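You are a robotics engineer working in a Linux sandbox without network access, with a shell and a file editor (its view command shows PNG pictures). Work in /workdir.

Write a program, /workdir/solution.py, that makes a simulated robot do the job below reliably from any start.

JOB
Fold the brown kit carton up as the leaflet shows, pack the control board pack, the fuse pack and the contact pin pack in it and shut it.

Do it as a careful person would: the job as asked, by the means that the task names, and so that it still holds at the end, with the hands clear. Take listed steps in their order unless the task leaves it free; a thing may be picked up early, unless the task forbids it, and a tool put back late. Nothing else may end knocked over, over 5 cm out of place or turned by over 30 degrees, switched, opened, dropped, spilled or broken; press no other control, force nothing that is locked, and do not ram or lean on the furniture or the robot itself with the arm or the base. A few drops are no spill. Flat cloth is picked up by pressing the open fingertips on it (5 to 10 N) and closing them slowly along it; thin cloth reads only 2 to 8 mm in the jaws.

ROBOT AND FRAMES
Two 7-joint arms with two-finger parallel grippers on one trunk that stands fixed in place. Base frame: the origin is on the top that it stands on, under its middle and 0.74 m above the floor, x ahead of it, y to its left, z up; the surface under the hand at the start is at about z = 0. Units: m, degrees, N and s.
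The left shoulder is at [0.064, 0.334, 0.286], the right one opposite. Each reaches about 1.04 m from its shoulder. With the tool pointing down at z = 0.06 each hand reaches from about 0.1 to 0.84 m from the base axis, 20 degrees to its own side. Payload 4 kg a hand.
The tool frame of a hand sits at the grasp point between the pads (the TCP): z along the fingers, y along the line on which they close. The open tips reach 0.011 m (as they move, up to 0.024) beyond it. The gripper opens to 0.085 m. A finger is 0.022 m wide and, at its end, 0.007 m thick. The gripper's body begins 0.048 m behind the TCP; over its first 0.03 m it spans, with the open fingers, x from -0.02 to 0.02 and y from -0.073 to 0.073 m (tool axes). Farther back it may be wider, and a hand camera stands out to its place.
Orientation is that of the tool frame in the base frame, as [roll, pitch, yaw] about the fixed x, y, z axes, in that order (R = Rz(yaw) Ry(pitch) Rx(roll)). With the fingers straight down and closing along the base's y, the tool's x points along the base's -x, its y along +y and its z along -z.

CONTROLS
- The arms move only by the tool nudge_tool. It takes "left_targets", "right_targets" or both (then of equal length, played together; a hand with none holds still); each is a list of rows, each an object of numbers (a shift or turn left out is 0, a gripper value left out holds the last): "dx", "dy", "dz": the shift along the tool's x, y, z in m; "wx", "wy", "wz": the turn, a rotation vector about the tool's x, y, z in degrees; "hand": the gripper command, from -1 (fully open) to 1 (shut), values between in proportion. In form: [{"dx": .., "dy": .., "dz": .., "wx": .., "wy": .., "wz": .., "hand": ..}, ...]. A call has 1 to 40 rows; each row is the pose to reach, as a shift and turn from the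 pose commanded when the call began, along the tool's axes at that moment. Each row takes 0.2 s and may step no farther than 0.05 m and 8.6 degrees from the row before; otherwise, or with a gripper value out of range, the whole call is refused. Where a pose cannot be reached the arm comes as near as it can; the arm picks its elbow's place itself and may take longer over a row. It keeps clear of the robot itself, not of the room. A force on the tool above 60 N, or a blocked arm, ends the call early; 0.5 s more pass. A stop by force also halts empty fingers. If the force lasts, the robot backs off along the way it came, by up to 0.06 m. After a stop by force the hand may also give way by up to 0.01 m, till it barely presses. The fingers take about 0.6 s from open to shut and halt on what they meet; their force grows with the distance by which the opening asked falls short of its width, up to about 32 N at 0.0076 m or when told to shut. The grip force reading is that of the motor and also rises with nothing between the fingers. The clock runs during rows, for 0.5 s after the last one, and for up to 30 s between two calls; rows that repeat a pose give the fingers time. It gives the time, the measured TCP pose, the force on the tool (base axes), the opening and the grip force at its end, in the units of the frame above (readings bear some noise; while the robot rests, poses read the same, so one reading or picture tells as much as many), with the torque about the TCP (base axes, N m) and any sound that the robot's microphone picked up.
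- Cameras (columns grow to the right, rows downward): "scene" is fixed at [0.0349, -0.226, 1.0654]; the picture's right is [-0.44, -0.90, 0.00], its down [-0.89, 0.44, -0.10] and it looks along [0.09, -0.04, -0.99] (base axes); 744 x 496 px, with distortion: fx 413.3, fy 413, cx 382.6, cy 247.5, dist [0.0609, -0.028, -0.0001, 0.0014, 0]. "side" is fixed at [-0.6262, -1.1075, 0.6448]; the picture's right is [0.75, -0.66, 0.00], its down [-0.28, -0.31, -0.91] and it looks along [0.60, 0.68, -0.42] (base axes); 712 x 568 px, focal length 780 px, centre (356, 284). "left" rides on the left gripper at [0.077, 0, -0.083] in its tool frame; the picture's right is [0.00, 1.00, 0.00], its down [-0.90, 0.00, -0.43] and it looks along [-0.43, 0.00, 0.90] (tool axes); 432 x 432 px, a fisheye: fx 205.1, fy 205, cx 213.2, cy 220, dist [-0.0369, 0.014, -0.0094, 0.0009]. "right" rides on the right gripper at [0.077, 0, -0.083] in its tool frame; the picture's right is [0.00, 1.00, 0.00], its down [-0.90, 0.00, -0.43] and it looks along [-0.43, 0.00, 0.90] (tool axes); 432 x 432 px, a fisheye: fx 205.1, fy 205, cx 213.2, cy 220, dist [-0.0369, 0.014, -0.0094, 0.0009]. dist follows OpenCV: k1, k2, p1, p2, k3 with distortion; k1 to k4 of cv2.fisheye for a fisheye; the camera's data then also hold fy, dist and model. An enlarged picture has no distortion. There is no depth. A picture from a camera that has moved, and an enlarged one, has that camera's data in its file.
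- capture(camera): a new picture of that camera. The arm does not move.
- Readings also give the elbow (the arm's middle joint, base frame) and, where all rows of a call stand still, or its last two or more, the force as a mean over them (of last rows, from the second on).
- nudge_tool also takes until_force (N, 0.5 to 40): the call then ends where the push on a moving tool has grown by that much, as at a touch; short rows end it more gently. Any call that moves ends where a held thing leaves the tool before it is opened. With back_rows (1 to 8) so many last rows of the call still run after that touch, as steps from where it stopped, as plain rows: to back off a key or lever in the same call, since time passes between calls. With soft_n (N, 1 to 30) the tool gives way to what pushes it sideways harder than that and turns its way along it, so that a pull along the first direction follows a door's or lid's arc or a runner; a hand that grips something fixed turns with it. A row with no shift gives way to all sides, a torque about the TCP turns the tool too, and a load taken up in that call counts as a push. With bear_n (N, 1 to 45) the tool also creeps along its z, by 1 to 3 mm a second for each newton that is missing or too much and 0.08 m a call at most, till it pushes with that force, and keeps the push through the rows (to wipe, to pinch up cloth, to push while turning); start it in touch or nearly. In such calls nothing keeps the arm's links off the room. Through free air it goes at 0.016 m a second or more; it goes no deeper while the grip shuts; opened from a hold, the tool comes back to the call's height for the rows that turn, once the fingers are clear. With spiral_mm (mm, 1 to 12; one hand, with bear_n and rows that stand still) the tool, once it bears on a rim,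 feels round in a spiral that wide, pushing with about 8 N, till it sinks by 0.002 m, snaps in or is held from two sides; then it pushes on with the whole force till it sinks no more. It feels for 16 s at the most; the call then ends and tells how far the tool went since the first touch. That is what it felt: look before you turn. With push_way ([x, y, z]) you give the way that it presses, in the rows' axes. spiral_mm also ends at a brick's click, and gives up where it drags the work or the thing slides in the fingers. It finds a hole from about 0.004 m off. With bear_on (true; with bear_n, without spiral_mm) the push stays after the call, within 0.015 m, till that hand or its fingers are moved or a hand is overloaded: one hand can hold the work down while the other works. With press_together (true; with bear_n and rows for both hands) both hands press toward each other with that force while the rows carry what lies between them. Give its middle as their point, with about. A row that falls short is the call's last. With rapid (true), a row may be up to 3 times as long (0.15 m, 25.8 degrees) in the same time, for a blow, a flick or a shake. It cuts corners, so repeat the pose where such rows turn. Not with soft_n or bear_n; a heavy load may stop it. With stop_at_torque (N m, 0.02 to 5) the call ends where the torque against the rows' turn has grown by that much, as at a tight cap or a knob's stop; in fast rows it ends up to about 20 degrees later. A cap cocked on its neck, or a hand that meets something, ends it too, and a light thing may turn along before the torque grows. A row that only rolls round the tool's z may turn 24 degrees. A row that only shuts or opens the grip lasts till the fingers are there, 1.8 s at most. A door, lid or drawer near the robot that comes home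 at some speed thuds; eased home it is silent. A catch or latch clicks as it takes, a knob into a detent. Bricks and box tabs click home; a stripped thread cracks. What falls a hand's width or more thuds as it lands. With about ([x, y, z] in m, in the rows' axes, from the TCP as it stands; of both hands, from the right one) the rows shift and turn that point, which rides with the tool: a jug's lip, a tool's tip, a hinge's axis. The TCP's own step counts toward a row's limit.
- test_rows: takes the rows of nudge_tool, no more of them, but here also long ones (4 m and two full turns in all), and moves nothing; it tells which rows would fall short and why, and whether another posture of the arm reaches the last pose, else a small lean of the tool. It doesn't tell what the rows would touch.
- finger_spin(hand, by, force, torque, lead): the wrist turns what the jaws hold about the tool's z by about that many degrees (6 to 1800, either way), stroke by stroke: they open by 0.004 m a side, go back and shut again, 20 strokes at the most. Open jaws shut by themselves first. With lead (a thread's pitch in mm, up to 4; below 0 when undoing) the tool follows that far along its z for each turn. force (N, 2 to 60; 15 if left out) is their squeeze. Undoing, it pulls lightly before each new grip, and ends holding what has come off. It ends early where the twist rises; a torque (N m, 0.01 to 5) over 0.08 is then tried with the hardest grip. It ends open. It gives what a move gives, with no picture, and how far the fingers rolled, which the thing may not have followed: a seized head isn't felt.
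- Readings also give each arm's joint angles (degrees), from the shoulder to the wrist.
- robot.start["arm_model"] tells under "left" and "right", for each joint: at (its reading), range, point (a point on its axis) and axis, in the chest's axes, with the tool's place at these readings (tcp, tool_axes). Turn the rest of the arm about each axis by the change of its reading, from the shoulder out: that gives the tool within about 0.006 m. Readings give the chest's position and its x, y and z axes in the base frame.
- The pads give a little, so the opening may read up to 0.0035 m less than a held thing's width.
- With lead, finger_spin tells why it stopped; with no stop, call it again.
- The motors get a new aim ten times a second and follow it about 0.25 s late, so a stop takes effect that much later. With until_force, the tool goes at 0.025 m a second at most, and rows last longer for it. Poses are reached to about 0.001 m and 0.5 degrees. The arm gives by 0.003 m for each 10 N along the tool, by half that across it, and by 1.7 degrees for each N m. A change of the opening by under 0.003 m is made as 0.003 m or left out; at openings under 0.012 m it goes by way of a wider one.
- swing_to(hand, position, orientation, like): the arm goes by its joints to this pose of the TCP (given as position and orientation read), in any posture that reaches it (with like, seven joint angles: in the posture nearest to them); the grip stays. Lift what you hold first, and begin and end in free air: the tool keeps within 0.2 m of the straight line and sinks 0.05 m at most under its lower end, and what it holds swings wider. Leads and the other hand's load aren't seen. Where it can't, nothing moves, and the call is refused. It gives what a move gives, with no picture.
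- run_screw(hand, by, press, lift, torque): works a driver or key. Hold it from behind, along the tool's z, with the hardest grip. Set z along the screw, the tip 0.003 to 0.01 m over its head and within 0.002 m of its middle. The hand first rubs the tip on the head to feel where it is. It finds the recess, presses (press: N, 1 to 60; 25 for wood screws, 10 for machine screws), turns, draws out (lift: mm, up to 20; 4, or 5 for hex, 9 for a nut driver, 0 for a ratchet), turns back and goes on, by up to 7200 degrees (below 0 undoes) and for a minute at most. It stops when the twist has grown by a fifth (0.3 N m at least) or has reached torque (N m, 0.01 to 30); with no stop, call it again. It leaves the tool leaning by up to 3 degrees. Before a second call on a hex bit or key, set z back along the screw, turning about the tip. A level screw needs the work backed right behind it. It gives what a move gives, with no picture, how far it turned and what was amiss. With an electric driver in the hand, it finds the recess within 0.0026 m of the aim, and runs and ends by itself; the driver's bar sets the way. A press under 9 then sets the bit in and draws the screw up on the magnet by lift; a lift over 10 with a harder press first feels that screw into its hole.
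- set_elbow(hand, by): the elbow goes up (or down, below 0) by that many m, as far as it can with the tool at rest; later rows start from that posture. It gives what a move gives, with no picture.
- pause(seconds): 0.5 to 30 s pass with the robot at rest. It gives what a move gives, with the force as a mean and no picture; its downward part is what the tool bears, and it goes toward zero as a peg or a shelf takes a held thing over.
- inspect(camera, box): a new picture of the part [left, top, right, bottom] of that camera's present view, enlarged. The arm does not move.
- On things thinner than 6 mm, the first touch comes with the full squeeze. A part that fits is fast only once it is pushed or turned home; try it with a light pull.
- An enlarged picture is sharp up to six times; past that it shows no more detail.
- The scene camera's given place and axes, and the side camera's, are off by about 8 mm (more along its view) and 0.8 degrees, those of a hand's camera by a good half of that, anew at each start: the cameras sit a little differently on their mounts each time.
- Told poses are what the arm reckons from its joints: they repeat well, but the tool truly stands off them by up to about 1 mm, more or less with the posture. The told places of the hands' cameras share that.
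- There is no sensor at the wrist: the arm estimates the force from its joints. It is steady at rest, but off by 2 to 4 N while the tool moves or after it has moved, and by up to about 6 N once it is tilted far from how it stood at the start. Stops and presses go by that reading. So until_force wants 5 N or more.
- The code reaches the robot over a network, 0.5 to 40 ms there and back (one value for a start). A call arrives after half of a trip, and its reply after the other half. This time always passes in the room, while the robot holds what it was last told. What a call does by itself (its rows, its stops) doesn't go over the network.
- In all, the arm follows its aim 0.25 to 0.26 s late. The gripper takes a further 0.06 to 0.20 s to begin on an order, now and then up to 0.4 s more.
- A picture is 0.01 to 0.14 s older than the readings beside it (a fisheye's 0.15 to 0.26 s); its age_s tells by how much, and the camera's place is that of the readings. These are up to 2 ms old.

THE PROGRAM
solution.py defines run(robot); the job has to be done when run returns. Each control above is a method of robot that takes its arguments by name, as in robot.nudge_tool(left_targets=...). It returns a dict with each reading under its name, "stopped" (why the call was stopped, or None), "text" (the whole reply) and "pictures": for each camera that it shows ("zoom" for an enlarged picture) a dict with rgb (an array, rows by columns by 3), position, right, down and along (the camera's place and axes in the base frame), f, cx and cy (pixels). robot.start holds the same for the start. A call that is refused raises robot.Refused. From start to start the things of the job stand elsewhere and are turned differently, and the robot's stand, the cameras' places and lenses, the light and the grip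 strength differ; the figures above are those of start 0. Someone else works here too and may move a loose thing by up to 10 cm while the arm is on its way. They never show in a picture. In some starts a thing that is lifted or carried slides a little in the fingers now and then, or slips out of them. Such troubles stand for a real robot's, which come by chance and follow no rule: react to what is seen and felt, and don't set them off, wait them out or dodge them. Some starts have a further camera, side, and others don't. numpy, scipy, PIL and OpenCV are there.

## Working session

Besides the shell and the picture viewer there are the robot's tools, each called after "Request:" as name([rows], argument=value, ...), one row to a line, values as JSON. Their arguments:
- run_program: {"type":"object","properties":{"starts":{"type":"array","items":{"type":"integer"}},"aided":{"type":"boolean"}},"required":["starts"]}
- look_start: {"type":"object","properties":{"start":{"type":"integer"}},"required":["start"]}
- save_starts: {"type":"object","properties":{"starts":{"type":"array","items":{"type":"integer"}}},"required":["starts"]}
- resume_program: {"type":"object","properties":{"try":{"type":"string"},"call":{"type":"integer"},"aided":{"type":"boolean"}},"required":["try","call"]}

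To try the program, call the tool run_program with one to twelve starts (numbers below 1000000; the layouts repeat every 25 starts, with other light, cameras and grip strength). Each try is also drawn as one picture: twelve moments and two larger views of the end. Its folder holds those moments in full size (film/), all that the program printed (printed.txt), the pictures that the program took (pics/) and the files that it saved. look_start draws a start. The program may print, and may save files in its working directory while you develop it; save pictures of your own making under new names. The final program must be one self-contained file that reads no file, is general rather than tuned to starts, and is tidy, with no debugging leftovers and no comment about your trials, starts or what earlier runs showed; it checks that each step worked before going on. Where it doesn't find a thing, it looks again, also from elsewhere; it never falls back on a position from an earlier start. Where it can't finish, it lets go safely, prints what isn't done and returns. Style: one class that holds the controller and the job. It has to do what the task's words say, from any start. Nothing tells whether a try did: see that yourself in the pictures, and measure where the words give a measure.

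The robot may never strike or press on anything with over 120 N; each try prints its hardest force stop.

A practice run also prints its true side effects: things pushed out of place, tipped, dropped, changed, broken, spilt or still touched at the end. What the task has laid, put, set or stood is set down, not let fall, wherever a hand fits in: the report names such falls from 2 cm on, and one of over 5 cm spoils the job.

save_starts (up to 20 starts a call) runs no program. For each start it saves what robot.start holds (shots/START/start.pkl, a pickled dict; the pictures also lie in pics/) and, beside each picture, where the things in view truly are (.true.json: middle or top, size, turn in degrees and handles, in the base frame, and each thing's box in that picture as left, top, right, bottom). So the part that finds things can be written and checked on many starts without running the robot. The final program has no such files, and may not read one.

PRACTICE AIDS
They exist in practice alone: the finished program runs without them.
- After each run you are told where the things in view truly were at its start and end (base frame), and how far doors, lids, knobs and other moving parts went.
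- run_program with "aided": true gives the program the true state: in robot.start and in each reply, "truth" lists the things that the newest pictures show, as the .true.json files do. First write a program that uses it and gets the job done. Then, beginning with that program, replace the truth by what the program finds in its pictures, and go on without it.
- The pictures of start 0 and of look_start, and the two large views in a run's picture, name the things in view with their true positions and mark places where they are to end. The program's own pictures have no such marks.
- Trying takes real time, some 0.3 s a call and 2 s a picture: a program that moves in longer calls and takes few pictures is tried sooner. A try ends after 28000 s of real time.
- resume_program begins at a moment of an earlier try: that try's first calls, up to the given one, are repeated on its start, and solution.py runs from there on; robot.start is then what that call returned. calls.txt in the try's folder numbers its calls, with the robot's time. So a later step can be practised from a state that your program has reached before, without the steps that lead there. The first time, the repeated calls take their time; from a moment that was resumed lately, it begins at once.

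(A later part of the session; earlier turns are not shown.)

```bash
cd /workdir/dev; cat p1_motion.py
```

```text
class CartonPacker:
    def __init__(self, robot):
        self.robot = robot
        self.state = robot.start
        self.sounds = []
        self.aim = {hand: self.measured(hand) for hand in HANDS}
        self.arms = {hand: self.read_arm(hand) for hand in HANDS}
        self.mounts = self.mount_balls()
        self.random = np.random.default_rng(0)
        self.pinning = None          # (hand, spot on the blank) while a hand pins the carton down
        self.carrying = None         # the hand that holds a pack
        self.carton = frame(np.eye(3), CARD / 2 * UP)    # from the blank's (u, v, up) to the base frame
        self.planned = self.carton   # where the carton was when the present moves were planned
        self.angles = dict.fromkeys(PANELS, 0.0)         # crease angles in degrees
        self.leaflet = self.clutter = np.zeros((0, 3))   # points on the leaflet, and on other things that lie around
        self.packs = {}              # the pose of each loose pack that has been found
        self.packed = {}             # the pose, in the carton, of each pack that is in its place
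        self.casts = {}              # each camera's colour cast
        self.camera_errors = {camera: np.zeros(6) for camera in ("scene", *HANDS)}
        self.bare = np.zeros(MAP.shape[:2], bool)        # where the table was seen with nothing on it
        self.inland = self.open = np.zeros(MAP.shape[:2])   # how far a place is from the table's edge, and from things
        self.update_obstacles()

    # ------------------------------------------------------------------ readings and plain moves

    def note(self, reply):
        self.state = reply
        self.sounds += [line for line in reply["text"].splitlines() if "click" in line]
        return reply

    def measured(self, hand):
        axes = Rotation.from_euler("xyz", self.state[hand + "_orientation"], degrees=True).as_matrix()
        return Step(frame(axes, self.state[hand + "_position"]), min(WIDE, self.state[hand + "_grip_width"]))

    def joints(self, hand):
        return np.radians(self.state[hand + "_joint angles"])

    def lag(self, hand):
        """How far the tool stands off its aim, which tells what pushes on it."""
        return self.measured(hand).pose[:3, 3] - self.aim[hand].pose[:3, 3]

    def play(self, paths, pace=0.02, **options):
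        """Moves the hands through their steps, `pace` m a row at most. Tells whether all were reached."""
        rows = {}
        for hand, steps in paths.items():
            rows[hand] = [row for a, b in zip([self.aim[hand], *steps], steps) for row in steps_between(a, b, pace)]
        first, count = 0, max(map(len, rows.values()))
        while first < count:
            batch = {hand: [steps[min(k, len(steps) - 1)] for k in range(first, min(count, first + 40))]
                     for hand, steps in rows.items()}
            targets = {hand + "_targets": [self.row(hand, step) for step in steps] for hand, steps in batch.items()}
            reply = self.note(self.robot.nudge_tool(**targets, **options))
            short = bool(reply["stopped"]) or "out of reach" in reply["text"]
            for hand, steps in batch.items():
                self.aim[hand] = Step(self.measured(hand).pose, steps[-1].width) if short else steps[-1]
            card_slid = re.search(r"stopped in row (\d+).*held thing left", reply["text"])
            if card_slid and not self.carrying:
                done = first + int(card_slid[1])
                for hand, steps in rows.items():
                    self.aim[hand] = Step(self.aim[hand].pose, steps[min(done, len(steps)) - 1].width)
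                return done >= count or self.play({hand: steps[min(done, len(steps) - 1):] for hand, steps in rows.items()}, pace, **options)
            if short:
                return False
            first += 40
        return True

    def row(self, hand, step):
        change = np.linalg.inv(self.aim[hand].pose) @ step.pose
        spin = Rotation.from_matrix(change[:3, :3]).as_rotvec(degrees=True)
        values = (*change[:3, 3], *spin, np.clip(1 - 2 * step.width / WIDE, -1, 1))
        return dict(zip(("dx", "dy", "dz", "wx", "wy", "wz", "hand"), map(float, values)))

    def grip(self, hand, width):
        step = Step(self.aim[hand].pose, width)
        self.note(self.robot.nudge_tool(**{hand + "_targets": [self.row(hand, step)]}))
        self.aim[hand] = step

    def swing(self, hand, joints):
        pose = self.forward(hand, joints)[0]
        try:
            reply = self.note(self.robot.swing_to(
                hand=hand, position=pose[:3, 3].tolist(), like=np.degrees(joints).tolist(),
                orientation=Rotation.from_matrix(pose[:3, :3]).as_euler("xyz", degrees=True).tolist()))
        except self.robot.Refused:
            return False
        self.aim[hand] = Step(self.measured(hand).pose if reply["stopped"] else pose, self.aim[hand].width)
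        return not reply["stopped"]

    # ------------------------------------------------------------------ kinematics

    def read_arm(self, hand):
        model, chest = self.robot.start["arm_model"][hand], np.array(self.robot.start["chest position"])
        axes = unit(model["axis"])
        cross = np.array([np.cross(axis, -np.eye(3)) for axis in axes])
        low, high = np.radians(model["range"]).T
        return dict(at=np.radians(model["at"]), low=low, high=high, axes=axes, cross=cross, cross2=cross @ cross,
                    points=np.array(model["point"]) + chest,
                    tool=frame(np.array(model["tool_axes"]).T, np.array(model["tcp"]) + chest))

    def forward(self, hand, joints):
        """The tool's pose, and a point and the axis of each joint, for any array of postures."""
        arm = self.arms[hand]
        change = (joints - arm["at"])[..., None, None]
        turns = np.eye(3) + np.sin(change) * arm["cross"] + (1 - np.cos(change)) * arm["cross2"]
        shape = joints.shape[:-1]
        axes, shift = np.broadcast_to(np.eye(3), shape + (3, 3)), np.zeros(shape + (3,))
        points, ways = [], []
        for k in range(7):
            points.append(axes @ arm["points"][k] + shift)
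            ways.append(axes @ arm["axes"][k])
            axes = axes @ turns[..., k, :, :]
            shift = points[-1] - axes @ arm["points"][k]
        pose = np.zeros(shape + (4, 4))
        pose[..., :3, :] = axes @ arm["tool"][:3]
        pose[..., :3, 3] += shift
        pose[..., 3, 3] = 1
        return pose, np.stack(points, -2), np.stack(ways, -2)

    def inverse(self, hand, joints, goals, rounds):
        """Damped least squares from these postures to these poses: the postures, and what each still misses."""
        arm = self.arms[hand]
        for k in range(rounds + 1):
            pose, points, ways = self.forward(hand, joints)
            spin = np.cross(pose[:, :3, :3], goals[:, :3, :3], axis=1).sum(2) / 2
            miss = np.concatenate([goals[:, :3, 3] - pose[:, :3, 3], 0.3 * spin], axis=1)
            if k == rounds:
                return joints, np.linalg.norm(miss, axis=1)
            effect = np.concatenate([np.cross(ways, pose[:, None, :3, 3] - points), 0.3 * ways], axis=2)
            change = (effect @ np.linalg.solve(effect.transpose(0, 2, 1) @ effect + 1e-4 * np.eye(6), miss[..., None]))[..., 0]
            change *= np.minimum(1, 0.5 / (np.abs(change).max(axis=1, keepdims=True) + 1e-9))
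            joints = np.clip(joints + change, arm["low"], arm["high"])

    def first_guesses(self, hand, poses):
        """For each pose a few elbow-up postures that nearly reach it, worked out for an arm without offsets."""
        def about(axis, angles):
            return Rotation.from_rotvec(angles.reshape(-1, 1) * np.eye(3)[axis]).as_matrix().reshape(*angles.shape, 3, 3)

        upright, points, ways = self.forward(hand, np.zeros(7))
        upper, fore, tool = np.diff([*points[[1, 3, 5], 2], upright[2, 3]])
        signs = np.sign(ways.sum(1))
        target = (poses[:, :3, 3] - tool * poses[:, :3, 2] - (*points[0, :2], points[1, 2]))[:, None]
        elbow = np.arccos(np.clip(((target ** 2).sum(-1) - upper ** 2 - fore ** 2) / (2 * upper * fore), -1, 1))
        elbow, swivel = np.broadcast_arrays(elbow, np.radians([-44, -20, 0, 20, 44]))
        x, y, z = fore * np.sin(elbow) * np.cos(swivel), fore * np.sin(elbow) * np.sin(swivel), upper + fore * np.cos(elbow)
        slope = np.arccos(np.clip(target[..., 2] / np.hypot(x, z), -1, 1))
        base = np.arctan2(target[..., 1], target[..., 0]) - np.arctan2(y, np.hypot(x, z) * np.sin(slope))
        shoulder = slope - np.arctan2(x, z)
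        forearm = about(2, base) @ about(1, shoulder) @ about(2, swivel) @ about(1, elbow)
        rest = np.swapaxes(forearm, -1, -2) @ (poses[:, :3, :3] @ upright[:3, :3].T)[:, None]
        twist = np.arctan(rest[..., 1, 2] / (rest[..., 0, 2] + 1e-9))
        rest = about(2, -twist) @ rest
        joints = np.stack([base, shoulder, swivel, elbow, twist, np.arctan2(rest[..., 0, 2], rest[..., 2, 2]),
                           np.arctan2(rest[..., 1, 0], rest[..., 1, 1])], -1)
        return signs * ((joints + np.pi) % (2 * np.pi) - np.pi)

    # ------------------------------------------------------------------ clearance

    def mount_balls(self):
        """The robot's fixed parts as balls (x, y, z, radius): the camera mast and the feet of the arms."""
        mast = [(0, 0, 0.02, 0.05), (0, 0, 0.045, 0.048), (-0.17, 0, 0.8, 0.11)]
        mast += [(x, 0, 0.095, 0.027) for x in (-0.07, -0.04, 0, 0.025, 0.047)]
        mast += [(-0.26 * (z - 0.1), 0, z, 0.024) for z in np.arange(0.12, 0.75, 0.035)]
        feet = [(*self.arms[hand]["points"][0, :2], z, 0.066) for hand in HANDS for z in np.arange(0.02, 0.31, 0.04)]
        return np.array(mast + feet)

    def carton_points(self, pose=None, without=()):
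        pose = self.carton if pose is None else pose
        return np.concatenate([apply(pose @ panel_pose(name, self.angles), SURFACES[name])
                               for name in PANELS if name not in without] + [np.zeros((0, 3))])

    def pack_points(self, name):
        pose = self.packs[name] if name in self.packs else self.carton @ self.packed[name]
        return apply(pose, fill(rectangle(*PACKS[name].size), 0.012))

    def update_obstacles(self, without=()):
        far_away = np.array([[9.0, 9.0, 9.0]])
        packs = [self.pack_points(name) for name in (*self.packs, *self.packed) if name not in without]
        self.fixed = cKDTree(np.concatenate([far_away, self.leaflet, self.clutter, *packs]))
        card = self.carton_points(without=without)
        self.card = cKDTree(np.concatenate([far_away, card[card[:, 2] > 0.008]]))

    def balls(self, hand, joints, width):
        """Middles of the balls that enclose the arm, for any array of postures."""
        pose, points, _ = self.forward(hand, joints)
        width = np.broadcast_to(width, joints.shape[:-1])[..., None]
        local = np.broadcast_to(HAND_BALLS[:, :3], joints.shape[:-1] + (len(HAND_BALLS), 3)).copy()
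        local[..., 1] += width * HAND_BALLS[:, 4]
        local[..., FINGER_BALLS, 2] += tip_length(width) - 0.024
        if self.carrying != hand:
            local[..., LOAD_BALLS, :] = (0, 0, -0.12)
        on_hand = local @ np.swapaxes(pose[..., :3, :3], -1, -2) + pose[..., None, :3, 3]
        on_arm = np.stack([(1 - k) * points[..., a, :] + k * points[..., b, :] for a, b, k in ARM_BALLS], -2)
        return np.concatenate([on_hand, on_arm], -2)

    def balls_now(self, hand):
        return self.balls(hand, self.joints(hand), self.aim[hand].width)

    def clearance(self, balls, slack=None, touching=True):
        """Least gap to the room, the carton and the robot's fixed parts.

        With a slack the fingers may touch the table, and unless told otherwise the carton;
        the rest of the hand may then come so much nearer to both.
        """
        flat = balls.reshape(-1, 3)
        shape = balls.shape[:-1]
        card = self.card.query(flat, distance_upper_bound=0.085)[0].reshape(shape) - RADII
        table = balls[..., 2] - RADII
        if slack is not None:
            table[..., FINGER_BALLS] = 1
        if slack and touching:
            card[..., FINGER_BALLS] = 1
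        card = np.minimum(card, table) + (slack or 0)
        fixed = self.fixed.query(flat, distance_upper_bound=0.085)[0].reshape(shape) - RADII
        near = flat[:, 0] < 0.21
        square = (flat[near] ** 2).sum(1)[:, None] + (self.mounts[:, :3] ** 2).sum(1) - 2 * flat[near] @ self.mounts[:, :3].T
        mounts = np.full(len(flat), 0.09)
        mounts[near] = (np.sqrt(np.abs(square)) - self.mounts[:, 3]).min(1)
        mounts = mounts.reshape(shape) - RADII
        mounts[..., len(HAND_BALLS)] = 1
        return np.minimum(np.minimum(card, fixed), mounts).min(-1)

    @staticmethod
    def gap(balls, others):
        """Least gap between an arm in any array of postures and all the `others`, which are the other arm's balls."""
        others = np.reshape(others, (-1, len(RADII), 3))
        low, high = balls.reshape(-1, 3).min(0) - 0.15, balls.reshape(-1, 3).max(0) + 0.15
        keep = np.ones(others.shape[:2], bool)
        keep[1:] = (np.diff(np.floor(others / 0.012), axis=0) != 0).any(-1)
        keep &= ((others > low) & (others < high)).all(-1)
        radii, others = np.broadcast_to(RADII, keep.shape)[keep].astype(np.float32), others[keep].astype(np.float32)
        flat = balls.reshape(-1, 3).astype(np.float32)
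        square = flat @ (-2 * others.T)
        square += (others ** 2).sum(-1)
        square += (flat ** 2).sum(-1)[:, None] + np.float32(1e-6)
        nearest = (np.sqrt(square, out=square) - radii).min(-1, initial=0.15)
        return (nearest.reshape(balls.shape[:-1]) - RADII).min(-1)

    # ------------------------------------------------------------------ planning

    def plans(self, moves, slack=0.012, touching=True, samples=12):
        """Those of the moves that an arm can follow, with a posture for each, the best first."""
        found = []
        for hand in HANDS:
            own = [move for move in moves if move.hand == hand]
            if not own:
                continue
            arm, count = self.arms[hand], min(samples, max(len(move.steps) for move in own))
            picks = [[move.steps[int(round(k))] for k in np.linspace(0, len(move.steps) - 1, count)] for move in own]
            poses = np.array([[step.pose for step in steps] for steps in picks])
            widths = np.array([[step.width for step in steps] for steps in picks])
            guesses = self.first_guesses(hand, poses[:, 0])
            which = np.repeat(np.arange(len(own)), guesses.shape[1])
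            track = guesses.reshape(-1, 1, 7)
            good = ((track > arm["low"]) & (track < arm["high"])).all((1, 2))
            track, which = track[good], which[good]
            for k in range(count):
                if not len(which):
                    break
                joints, miss = self.inverse(hand, track[:, -1], poses[which, k], 4 if k else 3)
                room = np.minimum(joints - arm["low"], arm["high"] - joints).min(1)
                good = (miss < 0.002) & (room > np.radians(3))
                track, which = np.concatenate([track, joints[:, None]], axis=1)[good], which[good]
            if not len(which):
                continue
            track = track[:, 1:]
            balls = self.balls(hand, track, widths[which])
            free = self.clearance(balls, slack, touching).min(1)
            room = np.degrees(np.minimum(track - arm["low"], arm["high"] - track).min((1, 2)))
            cost = (np.array([own[k].cost for k in which]) + 2 * np.clip(1 - room / 15, 0, 1) ** 2
                    + 3 * np.clip(1 - free / 0.03, 0, 1) ** 2 + 0.15 * np.abs(np.diff(track, axis=1)).max(2).sum(1)
                    + 0.1 * np.abs(track[:, 0] - self.joints(hand)).max(1)
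                    + 0.3 * np.abs(track[:, :, 2]).max(1) ** 2 + 0.2 * np.abs(track[:, :, 4]).max(1) ** 2)
            kept = {}
            for k in np.argsort(cost):
                alike = kept.setdefault(which[k], [])
                if free[k] > 0.003 and len(alike) < 3 and all(np.abs(track[k, 0] - other).max() > 0.3 for other in alike):
                    alike.append(track[k, 0])
                    found.append(Plan(own[which[k]], track[k], balls[k], cost[k]))
        return sorted(found, key=lambda plan: plan.cost)

    def best_beside(self, plans, hand, others, limit=np.inf):
        """The best of this hand's plans while the other arm takes these postures: (cost, plan)."""
        plans, best = [plan for plan in plans if plan.move.hand == hand], (limit, None)
        for first in range(0, len(plans), 60):
            batch = plans[first:first + 60]
            if batch[0].cost >= best[0]:
                break
            balls = np.array([plan.balls for plan in batch])
            gap = self.gap(balls, others).min(1)
            costs = np.where(gap > 0.012, 3 * np.clip(1 - gap / 0.05, 0, 1) ** 2, np.inf) + [plan.cost for plan in batch]
            if costs.min() < best[0]:
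                best = (costs.min(), batch[int(costs.argmin())])
        return best

    def best_pair(self, firsts, seconds):
        """The best two plans that the two arms can carry out side by side: (cost, first, second)."""
        best = (np.inf, None, None)
        for hand in HANDS:
            for first in [plan for plan in firsts if plan.move.hand == hand][:16]:
                cost, second = self.best_beside(seconds, OTHER[hand], first.balls, best[0] - first.cost)
                if second:
                    best = (cost + first.cost, first, second)
        return best

    def route(self, hand, goal, width):
        """Postures to swing through to the goal, clear of everything; None if there are none."""
        arm, start, others = self.arms[hand], self.joints(hand), self.balls_now(OTHER[hand])

        def free(joints):
            balls = self.balls(hand, joints, width)
            return np.minimum(self.clearance(balls), self.gap(balls, others) - 0.01)

        along = np.linspace(0, 1, 17)[:, None]
        at_start, at_goal = free(np.array([start, goal])) - 0.004

        def clear(a, b):
            joints = a[..., None, :] + along * (b - a)[..., None, :]
            need = np.minimum(0.025, np.minimum(at_start + 0.04 * np.abs(joints - start).max(-1),
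                                                at_goal + 0.04 * np.abs(joints - goal).max(-1)))
            return (free(joints) > need).all(-1)

        if clear(start, goal):
            return [goal]
        for spread in (0.15, 0.3, 0.5, 0.7):
            share = self.random.uniform(0, 1, (150, 1))
            vias = start + share * (goal - start) + spread * (self.random.normal(size=(150, 7)) - (0, 0.8, 0, 0.3, 0, 0, 0))
            vias = np.clip(vias, arm["low"] + 0.1, arm["high"] - 0.1)
            vias = vias[free(vias) > 0.03]
            if not len(vias):
                continue
            early, late = vias[clear(start, vias)], vias[clear(vias, goal)]
            pairs = sorted(product(early, late), key=lambda pair: np.linalg.norm(
                np.diff([start, *pair, goal], axis=0), axis=1).sum() + 0.3 * (pair[0] != pair[1]).any())
            for a, b in pairs[:40]:
                if (a == b).all():
                    return [a, goal]
                if clear(a, b):
                    return [a, b, goal]
        return None

    def travel(self, hand, goal, width=None):
        """Brings the arm to a posture through free air. Tells whether it got there."""
        width = self.aim[hand].width if width is None else width
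        for _ in range(2):
            if np.abs(goal - self.joints(hand)).max() < 0.02:
                break
            route = self.route(hand, goal, max(width, self.aim[hand].width) if width else 0.0)
            if route is None:
                return False
            if not width and self.aim[hand].width:
                self.grip(hand, 0.0)
            if all(self.swing_in_parts(hand, joints) for joints in route):
                break
        else:
            return False
        if abs(width - self.aim[hand].width) > 1e-4:
            self.grip(hand, width)
        return True

    def swing_in_parts(self, hand, goal, depth=2):
        if self.swing(hand, goal):
            return True
        return (depth > 0 and not self.state["stopped"]
                and self.swing_in_parts(hand, (self.joints(hand) + goal) / 2, depth - 1)
                and self.swing_in_parts(hand, goal, depth - 1))

    def park(self, hand, *others):
        """Takes the arm up and out to its own side, clear of the other arm's coming postures."""
        postures = np.radians([(bearing, shoulder, 0, elbow, 0, 180 - shoulder - elbow, 0)
                               for bearing in (-10, -35, -60, -90, 15) for shoulder, elbow in ((10, 85), (0, 80))])
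        postures[:, 6] = self.joints(hand)[6]
        balls = self.balls(hand, postures, self.aim[hand].width)
        room = np.minimum(self.clearance(balls), self.gap(balls, [self.balls_now(OTHER[hand]), *(one for more in others for one in more)]) - 0.05)
        order = np.argsort(np.abs(postures - self.joints(hand)).max(1) + 50 * np.clip(0.03 - room, 0, None))
        return any(self.travel(hand, postures[k]) for k in order[:4])

    def make_way(self, plan):
        """Moves the other arm aside if it stands where this plan's arm has to work."""
        other = OTHER[plan.move.hand]
        if self.gap(plan.balls, self.balls_now(other)).min() < 0.05:
            self.park(other, plan.balls)

    def take_up(self, *plans):
        """Brings each plan's arm to its first posture, moving an arm that is in the way aside."""
        def arrive(plan):
            return self.travel(plan.move.hand, plan.joints[0], plan.move.steps[0].width)

        if all(arrive(plan) for plan in plans) or all(arrive(plan) for plan in plans[::-1]):
            return
        for plan in plans:
            other = OTHER[plan.move.hand]
            if (not self.pinning or self.pinning[0] != other) and self.park(other, plan.balls[:1]):
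                if arrive(plan) and all(arrive(rest) for rest in plans):
                    return
        raise Stuck("an arm finds no free way to its work")
```

```bash
cd /workdir/dev; sed -n 1,380p p3_job.py
```

```text
    # ------------------------------------------------------------------ the carton's frame

    def at(self, u, v, height=CARD / 2):
        return apply(self.carton, (u, v, height - CARD / 2))

    @property
    def across(self):
        return self.carton[:3, 0]

    @property
    def lengthwise(self):
        return self.carton[:3, 1]

    def crease(self, name, offset=0.0):
        """A point of a panel's crease, the way outward and the way up from it when unfolded."""
        panel = PANELS[name]
        pose = self.carton @ panel_pose(panel.parent, self.angles)
        return apply(pose, panel.crease + offset * np.abs(np.cross(panel.way, UP))), pose[:3, :3] @ panel.way, pose[:3, 2]

    def closings(self):
        return self.across, -self.across, self.lengthwise, -self.lengthwise

    def slanted(self, axes, degrees):
        """These tool axes with the wrist leaning across the carton, to its far side."""
        return turn(np.cross(UP, self.across), degrees) @ axes

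    # ------------------------------------------------------------------ pinning the carton down

    def pins(self, *spots):
        """Shut fingertips bear on the flat card at one of these spots (u, v, cost), if the table is under it."""
        moves, spots = [], [spot for spot in spots if self.inland[cells(self.at(*spot[:2]))] > 0.02]
        leans = [np.zeros(3)] + [size * turn(UP, bearing) @ self.across for size in (16, 30) for bearing in range(0, 360, 45)]
        for closing, lean in product(self.closings(), leans):
            axes = tool_axes(closing, lean)
            for (u, v, cost), hand in product(spots, HANDS):
                down = tip_at(self.at(u, v, CARD) - tip_corner(axes, -UP), axes)
                moves.append(Move(hand, [moved(down, 0.085 * UP), down], cost + (np.linalg.norm(lean) / 45) ** 2, (u, v, 0.014)))
        return moves

    def rim_pins(self, places):
        """The fingertips, leaning outward, bear on the outer edge of the rim and leave the opening free."""
        moves, out = [], -self.lengthwise
        for u, hand, closing, lean, slant in product(places, HANDS, self.closings()[:2], (28, 36), (0, 14, 26)):
            axes = self.slanted(tool_axes(closing, lean * out), slant)
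            down = self.corner_at(self.at(u, -0.072, 0.0555 + FINGER_THICK * abs(axes[2, 1])), axes)
            moves.append(Move(hand, [moved(down, 0.05 * UP), down], (slant / 25) ** 2 - lean / 50, (u, -0.078, 0.008)))
        return moves

    def corner_at(self, point, axes):
        """Shut fingertips that lean out over the front wall, with the middle of their upper edge at this point."""
        edge = max((FINGER_WIDTH / 2 * axes[:, 0], FINGER_THICK * axes[:, 1]), key=lambda half: abs(unit(half) @ self.lengthwise))
        return tip_at(point - edge * np.sign(edge @ self.lengthwise), axes)

    def pin(self, move):
        """Feels for the card, then bears on it by aiming so much below it."""
        hand, down, depth = move.hand, self.corrected(move.steps[-1]), move.tag[2]
        self.play({hand: [moved(down, 0.016 * UP)]}, 0.025)
        self.pinning = (hand, move.tag)
        met = self.play({hand: [moved(down, -0.006 * UP)]}, 0.005, until_force=32)
        early = self.lag(hand)[2] - 0.006
        if not (met and abs(early) < 0.0045 and self.play({hand: [moved(down, (early - depth) * UP)]}, 0.005)
                and self.lag(hand)[2] > depth / 2):
            self.unpin()
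            raise Stuck("a fingertip did not come down on the card")

    def unpin(self):
        if self.pinning:
            hand, self.pinning = self.pinning[0], None
            self.rise(hand)

    def rise(self, hand, height=0.09):
        now = self.aim[hand]
        self.play({hand: [moved(now, max(0.015, height - tip_of(now)[2]) * UP)]}, 0.025)

    def pair(self, works, without=()):
        """The best way for both arms to do one of the works: (cost, the working arm's plan, the pinning arm's plan).

        There is no plan for the pinning arm if it can stay as it is.
        """
        best = (np.inf, None, None)
        for work in works:
            self.update_obstacles((*without, *work.moving))
            plans = [plan for plan in self.plans(work.moves) if plan.cost < best[0] - 0.5]
            self.update_obstacles(without)
            if plans and self.pinning and any(self.pinning[1] == pin.tag for pin in work.pins):
                holder = self.balls_now(self.pinning[0])
                cost, plan = self.best_beside(plans, OTHER[self.pinning[0]], [holder], best[0])
                if plan and self.clearance(holder, 0.005, work.by_rim) > 0:
                    best = (cost, plan, None)
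            if plans and best[0] > plans[0].cost + 1:
                hands = {OTHER[plan.move.hand] for plan in plans}
                fresh = self.best_pair(plans, self.plans([pin for pin in work.pins if pin.hand in hands], 0.005, work.by_rim))
                best = fresh if fresh[0] < best[0] - 0.5 else best
        self.update_obstacles()
        return best

    def stage(self, plan, pin):
        """Pins the carton and brings the other hand to the start of its move. Tells whether all is ready for it."""
        self.planned = self.carton
        if pin:
            self.unpin()
            self.take_up(pin, plan)
            self.track()
            if apart(self.carton, self.planned) > 0.015:
                return False
            self.pin(pin.move)
        elif not self.travel(plan.move.hand, plan.joints[0], plan.move.steps[0].width):
            return False
        self.track()
        return bool(self.pinning) and apart(self.carton, self.planned) < 0.015

    def corrected(self, step):
        """A planned step, moved along with what the carton has moved since."""
        return Step(self.carton @ np.linalg.inv(self.planned) @ step.pose, step.width)

    def perform(self, hand, strokes, shift=0.0):
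        for stroke in strokes:
            self.do(hand, Stroke(*stroke), shift)

    def do(self, hand, stroke, shift=0.0):
        if not self.play({hand: [moved(self.corrected(step), shift) for step in stroke.steps]}, stroke.pace):
            raise Stuck("a hand was stopped on its way")
        if stroke.hold:
            self.note(self.robot.pause(seconds=stroke.hold))

    # ------------------------------------------------------------------ folding a panel that lies flat

    def nose_at(self, point, out, axes):
        """The shut fingertips with their lower front edge at this point, facing against `out`."""
        corner = tip_corner(axes, -out - UP)
        return tip_at(point - corner - UP * (tip_corner(axes, -UP)[2] - corner[2]), axes)

    def lift_grips(self, out):
        """Ways to hold the shut fingers against a cut edge, with what each costs."""
        along = np.cross(out, UP)
        for sign, lean in product((1, -1), (4, 14, 24)):
            yield tool_axes(sign * along, -lean * out), lean / 40
            yield tool_axes(sign * out, -lean * out), lean / 40 + 3
            for slant in (-10, 10):
                yield tool_axes(sign * out, slant * along - lean * out), lean / 40 + 4

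    def lift_strokes(self, crease, out, length, axes, gap=0.009):
        """The fingertips bear on a panel's cut edge and lift it a little by friction; then they bear on it anew."""
        def nose(radius, degrees):
            return self.nose_at(crease + turn(np.cross(out, UP), degrees) @ (radius * out - 0.002 * UP), out, axes)

        down, touch = nose(length + gap, 0), nose(length - 0.008, 0)
        short = [nose(length - 0.009, a) for a in np.linspace(5, 31, 6)]
        return [([moved(down, 0.09 * UP), moved(down, 0.012 * UP)], 0.025), ([down, touch], 0.005), (short, 0.006, 3),
                ([moved(short[-1], 0.024 * out), moved(down, 0.008 * UP), down, nose(length - 0.005, 0)], 0.008)]

    def lift(self, name, move):
        """Plays a move that begins with lift strokes. A flat panel's edge is found by feel, and must come along."""
        hand, (approach, touch, short, again, *rest) = move.hand, move.tag
        out = self.carton[:3, :3] @ PANELS[name].way
        self.perform(hand, [approach])
        if self.angles.get(name, 0) > 12:
            return self.perform(hand, [(again.steps[2:], again.pace), *rest])
        shift = np.zeros(3)
        for wanted, height in ((0.0055, 0), (0.006, 0.0013), (0.0065, 0.0005), (0.005, 0.002), (0.0075, -0.0005)):
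            shift = np.array([*shift[:2], height])
            self.perform(hand, [touch], shift)
            for _ in range(5):
                missing = wanted - self.lag(hand) @ out
                if abs(missing) < 0.001:
                    break
                shift = shift - 1.2 * missing * out
                self.perform(hand, [(touch.steps[-1:], 0.005)], shift)
            self.perform(hand, [short], shift)
            if self.lag(hand) @ out > 0.0025:
                return self.perform(hand, [again, *rest], shift)
            self.perform(hand, [(again.steps[:2], 0.02)], shift)
        self.rise(hand)
        raise Stuck("the edge of a panel does not come up")

    def flat_work(self, name, length, angle, offset, spots):
        """Shut fingers carry a panel past upright and hold it there, so that it springs back to where it is wanted."""
        moves = []
        crease, out, up = self.crease(name, offset)
        points = [crease + turn(np.cross(out, up), a) @ ((length - 0.009) * out - CARD / 2 * up)
                  for a in np.linspace(6, angle, int(angle / 6))]
        for axes, cost in self.lift_grips(out):
            arc = [self.nose_at(point, out, axes) for point in points]
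            back = arc[:int(len(arc) * 0.45):-2]
            strokes = self.lift_strokes(crease, out, length, axes) + [(arc, 0.008, 6), (back + [moved(back[-1], 0.06 * UP)], 0.02)]
            moves += [move_of(hand, strokes, 5 * abs(offset) + cost) for hand in HANDS]
        return Work(moves, self.pins(*spots), [other for other in PANELS if name in (other, PANELS[other].parent)])

    def side_works(self, name):
        sign = PANELS[name].way[0]
        return (self.flat_work(name, 0.048, 162, v, [(-sign * 0.02, v, 0), (-sign * 0.06, v, 0)]) for v in (0, -0.045, 0.045))

    def wing_works(self, name):
        u = -PANELS[name].way[0] * 0.05
        return [self.flat_work(name, 0.040, 155, 0, [(u, 0.21, 0), (u, 0.18, 1), (u, 0.24, 1)])]

    def flap_works(self, name):
        return (self.flat_work(name, 0.0394, 102, u, [(u, 0.05, 0), (u, 0.15, 0), (u, 0, 0.3)]) for u in (0, -0.04, 0.04))

    # ------------------------------------------------------------------ the ears

    def ear_works(self, name):
        """Shut fingers sweep an ear round its upright crease, well past square, with their knuckles above the walls."""
        moves = []
        crease, out, up = self.crease(name)
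        inward, side = unit(up * (1, 1, 0)), self.crease(PANELS[name].parent)[0]
        hinge = side + out * (out @ (crease - side)) - 0.0012 * inward
        leans = [np.zeros(3), 12 * inward, 12 * out, 22 * inward, 14 * (inward - out), 14 * (inward + out)]
        for closing, lean in product(self.closings(), leans):
            if abs(closing @ inward) > 0.7 and lean @ inward < 10:      # the fingers' backs would push the side wall over
                continue
            axes = tool_axes(closing, lean)
            knuckle = 0.02 * abs(axes[2, 1]) + 0.012 * abs(axes[2, 0]) + 0.041 * (1 + axes[2, 2])

            def against(degrees, height):
                fold = turn(np.cross(out, inward), degrees)
                push, height = fold @ inward, height + knuckle
                overhang = max(0.0, push @ axes[:, 2] / axes[2, 2]) * (0.046 - height)
                return tip_at(hinge + height * UP + 0.042 * fold @ out - (CARD / 2 + overhang) * push - tip_corner(axes, push) * (1, 1, 0), axes)

            arc = [against(*pair) for pair in np.linspace((-56, 0.02), (145, 0.012), 21)]
            back = [against(*pair) for pair in np.linspace((130, 0.011), (70, 0.006), 5)]
            strokes = [([moved(arc[0], 0.08 * UP), arc[0]], 0.025), (arc, 0.015, 5), (back + [moved(back[-1], 0.08 * UP)], 0.02)]
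            moves += [move_of(hand, strokes, (np.linalg.norm(lean) / 16) ** 2) for hand in HANDS]
        return [Work(moves, self.pins(*((u, v, 0) for u in (-0.03, 0.03) for v in (-0.045, 0.045)), (0, 0.1, 0.2), (0, -0.1, 0.2)))]

    # ------------------------------------------------------------------ the front wall

    def front_pins(self):
        return self.pins((0, 0.09, 0), (0, 0.05, 0.3), (0, 0.15, 0.5))

    def inner_wall(self, wall, roll):
        """With the front wall and the roll at these angles: the inner wall's outer face at its crease,
        the way along it and the way out of it."""
        rim = np.interp(roll, (0, 20, 110, 180), (0, 10, 20, 65))
        pose = self.carton @ panel_pose("inner", {"front": wall, "rim": rim, "inner": roll - rim})
        return apply(pose, PANELS["inner"].crease - CARD / 2 * UP), -pose[:3, 1], -pose[:3, 2]

    def bend_works(self, _):
        """Shut fingers bend the inner wall's own crease. They bear toward it all the way, which spares the rim's."""
        moves, out = [], -self.lengthwise
        for hand, (axes, cost) in product(HANDS, self.lift_grips(out)):
            arc = []
            for roll in np.linspace(14, 120, 21):
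                crease, along, normal = self.inner_wall(0, roll)
                below = np.interp(roll, (45, 100, 135), (0.008, 0.014, 0.018))
                arc.append(self.nose_at(crease + 0.04 * along + below * (axes[:, 2] if normal @ axes[:, 2] > 0 else -along), out, axes))
            back = arc[-2:8:-2]
            moves.append(move_of(hand, self.lift_strokes(self.at(0, -0.128), out, 0.0482, axes)
                                 + [(arc, 0.008, 2), (back + [moved(back[-1], 0.01 * out + 0.05 * UP)], 0.015)], cost))
        return [Work(moves, self.front_pins(), FRONT)]

    def pinch_works(self, _):
        """One open finger stands the inner wall up. Then the hand grips it, presses its crease on the table and bends it on."""
        moves, out, crease = [], -self.lengthwise, self.at(0, -0.131)
        for hand, sign, slant in product(HANDS, (1, -1), (0, -12, 12)):
            axes = tool_axes(sign * out, slant * self.across)

            def behind(degrees):
                return tip_at(crease + turn(np.cross(out, UP), degrees) @ (0.046 * out) - 0.028 * out - 0.011 * UP, axes, 0.06)

            def gripping(degrees, reach, width=0.0):
                fold = turn(np.cross(out, UP), degrees - 90)
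                return tip_at(crease + fold @ (reach * UP), fold @ axes, width)

            start = moved(behind(24), 0.008 * out)
            moves.append(move_of(hand, [
                ([moved(start, 0.07 * UP), start], 0.025), ([behind(a) for a in np.linspace(24, 84, 9)], 0.008),
                ([gripping(90, 0.021, 0.012)], 0.007), ([gripping(90, 0.021)], 0.01), ([gripping(90, 0.013), gripping(108, 0.013)], 0.003, 4),
                ([gripping(92, 0.018), gripping(78, 0.019)], 0.005), ([gripping(78, 0.019, 0.04)], 0.01),
                ([gripping(78, 0.085, 0.04)], 0.02)], (slant / 12) ** 2))
        return [Work(moves, self.front_pins(), FRONT)]

    def front_works(self, _):
        """Shut fingers lift the front wall by the corner that the bent inner wall makes, and stand it up against the ears."""
        moves = []
        crease, out, up = self.crease("front")
        points = [crease + turn(np.cross(out, up), a) @ (np.interp(a, (30, 80), (0.047, 0.038)) * out - CARD / 2 * up)
                  for a in np.linspace(6, 90, 15)]
        for hand, (axes, cost) in product(HANDS, self.lift_grips(out)):
            arc = [self.nose_at(point, out, axes) for point in points]
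            back = arc[:5:-2]
            moves.append(move_of(hand, self.lift_strokes(crease, out, 0.056, axes, 0.045) + [
                (arc, 0.008, 5), (back + [moved(back[-1], 0.02 * out), moved(back[-1], 0.02 * out + 0.07 * UP)], 0.02)], cost))
        return [Work(moves, self.front_pins(), FRONT)]

    def roll_works(self, _):
        """The back of the shut fingers rolls the inner wall over the ears; then their knuckle bears on the rim
        while their tips push the wall home, so that its tabs drop into the slots."""
        moves, out = [], -self.lengthwise
        path = [(40, 45), (51, 60), (58, 68), (65, 76), (72, 84), (77, 92), (81, 100), (84, 108), (86, 116), (88, 124),
                (89, 132), (90, 140), (90, 148), (90, 156), (90, 164), (90, 172)]
        for hand, sign, slant in product(HANDS, (1, -1), (0, -10, 10)):
            def leaning(degrees):
                return turn(np.cross(out, UP), degrees) @ tool_axes(sign * out, slant * self.across)

            def tips(*places):
                return [tip_at(self.at(0, v, height), leaning(lean)) for lean, v, height in places]

            arc, axes = [], leaning(4)
            for wall, roll in path:
                crease, along, normal = self.inner_wall(wall, roll)
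                back = 0.004 * (normal + axes[:, 2]) + 0.0075 * np.clip(normal @ axes[:, 1] / 0.4, -1, 1) * axes[:, 1]
                arc.append(tip_at(crease + np.interp(roll, (100, 172), (0.03, 0.036)) * along + back, axes))
            moves.append(move_of(hand, [
                ([moved(arc[0], 0.04 * UP), arc[0]], 0.025), (arc[:7], 0.008), (arc[7:], 0.005),
                (tips((4, -0.060, 0.015), (4, -0.065, 0.014), (4, -0.065, 0.001), (8, -0.068, 0.001), (8, -0.068, -0.004)), 0.003),
                (tips((8, -0.068, 0), (14, -0.074, 0)), 0.002), (tips((14, -0.074, -0.01)), 0.003),
                (tips((8, -0.062, 0.008), (8, -0.05, 0.022), (4, -0.05, 0.062), (0, -0.069, 0.062)), 0.02),
                (tips((0, -0.069, 0.035)), 0.005), (tips((0, -0.069, 0.1)), 0.02)], (slant / 12) ** 2))
        return [Work(moves, self.front_pins(), FRONT)]

    def roll(self, _, move):
        hand, (*rolling, slide, press, clear, seat, away) = move.hand, move.tag
        self.perform(hand, rolling)
        self.sounds.clear()
        for deeper in (0, 0.002, 0.004):
            self.perform(hand, [slide, press], -deeper * self.lengthwise)
            if self.sounds:
                return self.perform(hand, [clear, seat, away])
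        self.perform(hand, [clear, away])
        raise Stuck("the tabs of the front wall do not click into their slots")

    # ------------------------------------------------------------------ the back wall and the lid

    def lid_works(self, _):
        """A hand pinches a wing and swings back wall and lid up in one piece."""
        moves, out, now = [], self.lengthwise, self.angles["back"] + 0.55 * self.angles["lid"]
        for side, hand, sign, first, last in product((1, -1), HANDS, (1, -1), (20, 0, -20), (-36, -50)):
            def holding(angle, width=0.0):
                axes = tool_axes(sign * self.across, np.interp(angle, (0, 95), (first, last)) * out)
                pose = self.carton @ panel_pose("lid", {"back": angle, "lid": -0.02 * angle})
                return tip_at(apply(pose, (side * 0.086, 0.182, 0.026)) + 0.012 * axes[:, 2], axes, width)

            down, free = holding(now, 0.03), holding(84, 0.02)
            moves.append(move_of(hand, [
                ([moved(down, 0.07 * UP), down], 0.025), ([holding(now)], 0.01), ([holding(a) for a in np.linspace(now + 6, 94, 15)], 0.015, 5),
                ([holding(84)], 0.02), ([free], 0.01), ([moved(free, -0.05 * free.pose[:3, 2])], 0.025)], 1.5 - (first - last) / 50))
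        return [Work(moves, self.pins(*((u, v, 0) for u in (-0.05, 0, 0.05) for v in (-0.04, -0.015))), LID),
                Work(moves, self.rim_pins((0, -0.045, 0.045)), LID, True)]

    def shut_work(self, u):
        """One open finger carries the lid over, drawing it forward, which keeps the back wall up.
        Then the hand slides back till its other finger stands behind the back wall, and presses the lid home."""
        moves, out, now = [], self.lengthwise, (self.angles["back"], self.angles["lid"])

        def on_lid(back, lid, reach):
            pose = self.carton @ panel_pose("lid", {"back": back, "lid": lid})
            return apply(pose, PANELS["lid"].crease + (u, reach, -CARD / 2)), pose[:3, 2]

        for hand, sign, slant in product(HANDS, (1, -1), (0, 13, 24)):
            def leaning(degrees):
                return self.slanted(tool_axes(sign * out, degrees * out), slant)

            def pressing(lid, reach, lean, back=90):
                point, push = on_lid(back, lid, reach)
                return tip_at(point - open_tip(leaning(lean), -out, push), leaning(lean), WIDE)

            def caging(lid, lean, gap=0.0):
                step, along = pressing(lid, 0.08, lean), on_lid(90, lid, 1)[0] - on_lid(90, lid, 0)[0]
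                rear = tip_of(step) + WIDE / 2 * sign * step.pose[:3, 1] - self.at(0, 0.0785 + gap)
                return moved(step, -along * (rear @ out) / (along @ out))

            axes = leaning(19)
            if sum(now) < 75:
                over = [tip_at(on_lid(back, lid, 0.1446)[0] + below * axes[:, 2] + (WIDE / 2 + 0.0115) * sign * axes[:, 1], axes, WIDE)
                        for back, lid, below in np.linspace((now[0] - 10, now[1], 0.034), (84, 8, 0.026), 7)]
                over += [pressing(lid, 0.115, 19) for lid in (15, 25, 35, 45, 53, 60, 65)]
            else:
                over = [pressing(lid, 0.115, 19, back) for back, lid in np.linspace(np.minimum(now, (85, 55)) - 8, (90, 65), 8)]
            start = moved(over[0], 0.02 * out)
            moves.append(move_of(hand, [
                ([moved(start, 0.06 * UP), start], 0.025), (over, 0.012),
                ([caging(65, 19, 0.009), caging(65, 31, 0.009), caging(64, 31)], 0.006),
                ([caging(68, 29), caging(73, 27), caging(78, 24)], 0.004), ([caging(82, 22), caging(87, 19), caging(91.5, 17)], 0.004, 4),
                ([caging(86, 17, 0.004), moved(caging(86, 17, 0.004), 0.08 * UP)], 0.008)], (slant / 20) ** 2 + 8 * abs(u)))
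        return Work(moves, self.rim_pins((u,)), LID, True)

    def shut_works(self, _):
        return (self.shut_work(u) for u in (0.03, 0, 0.045))
```

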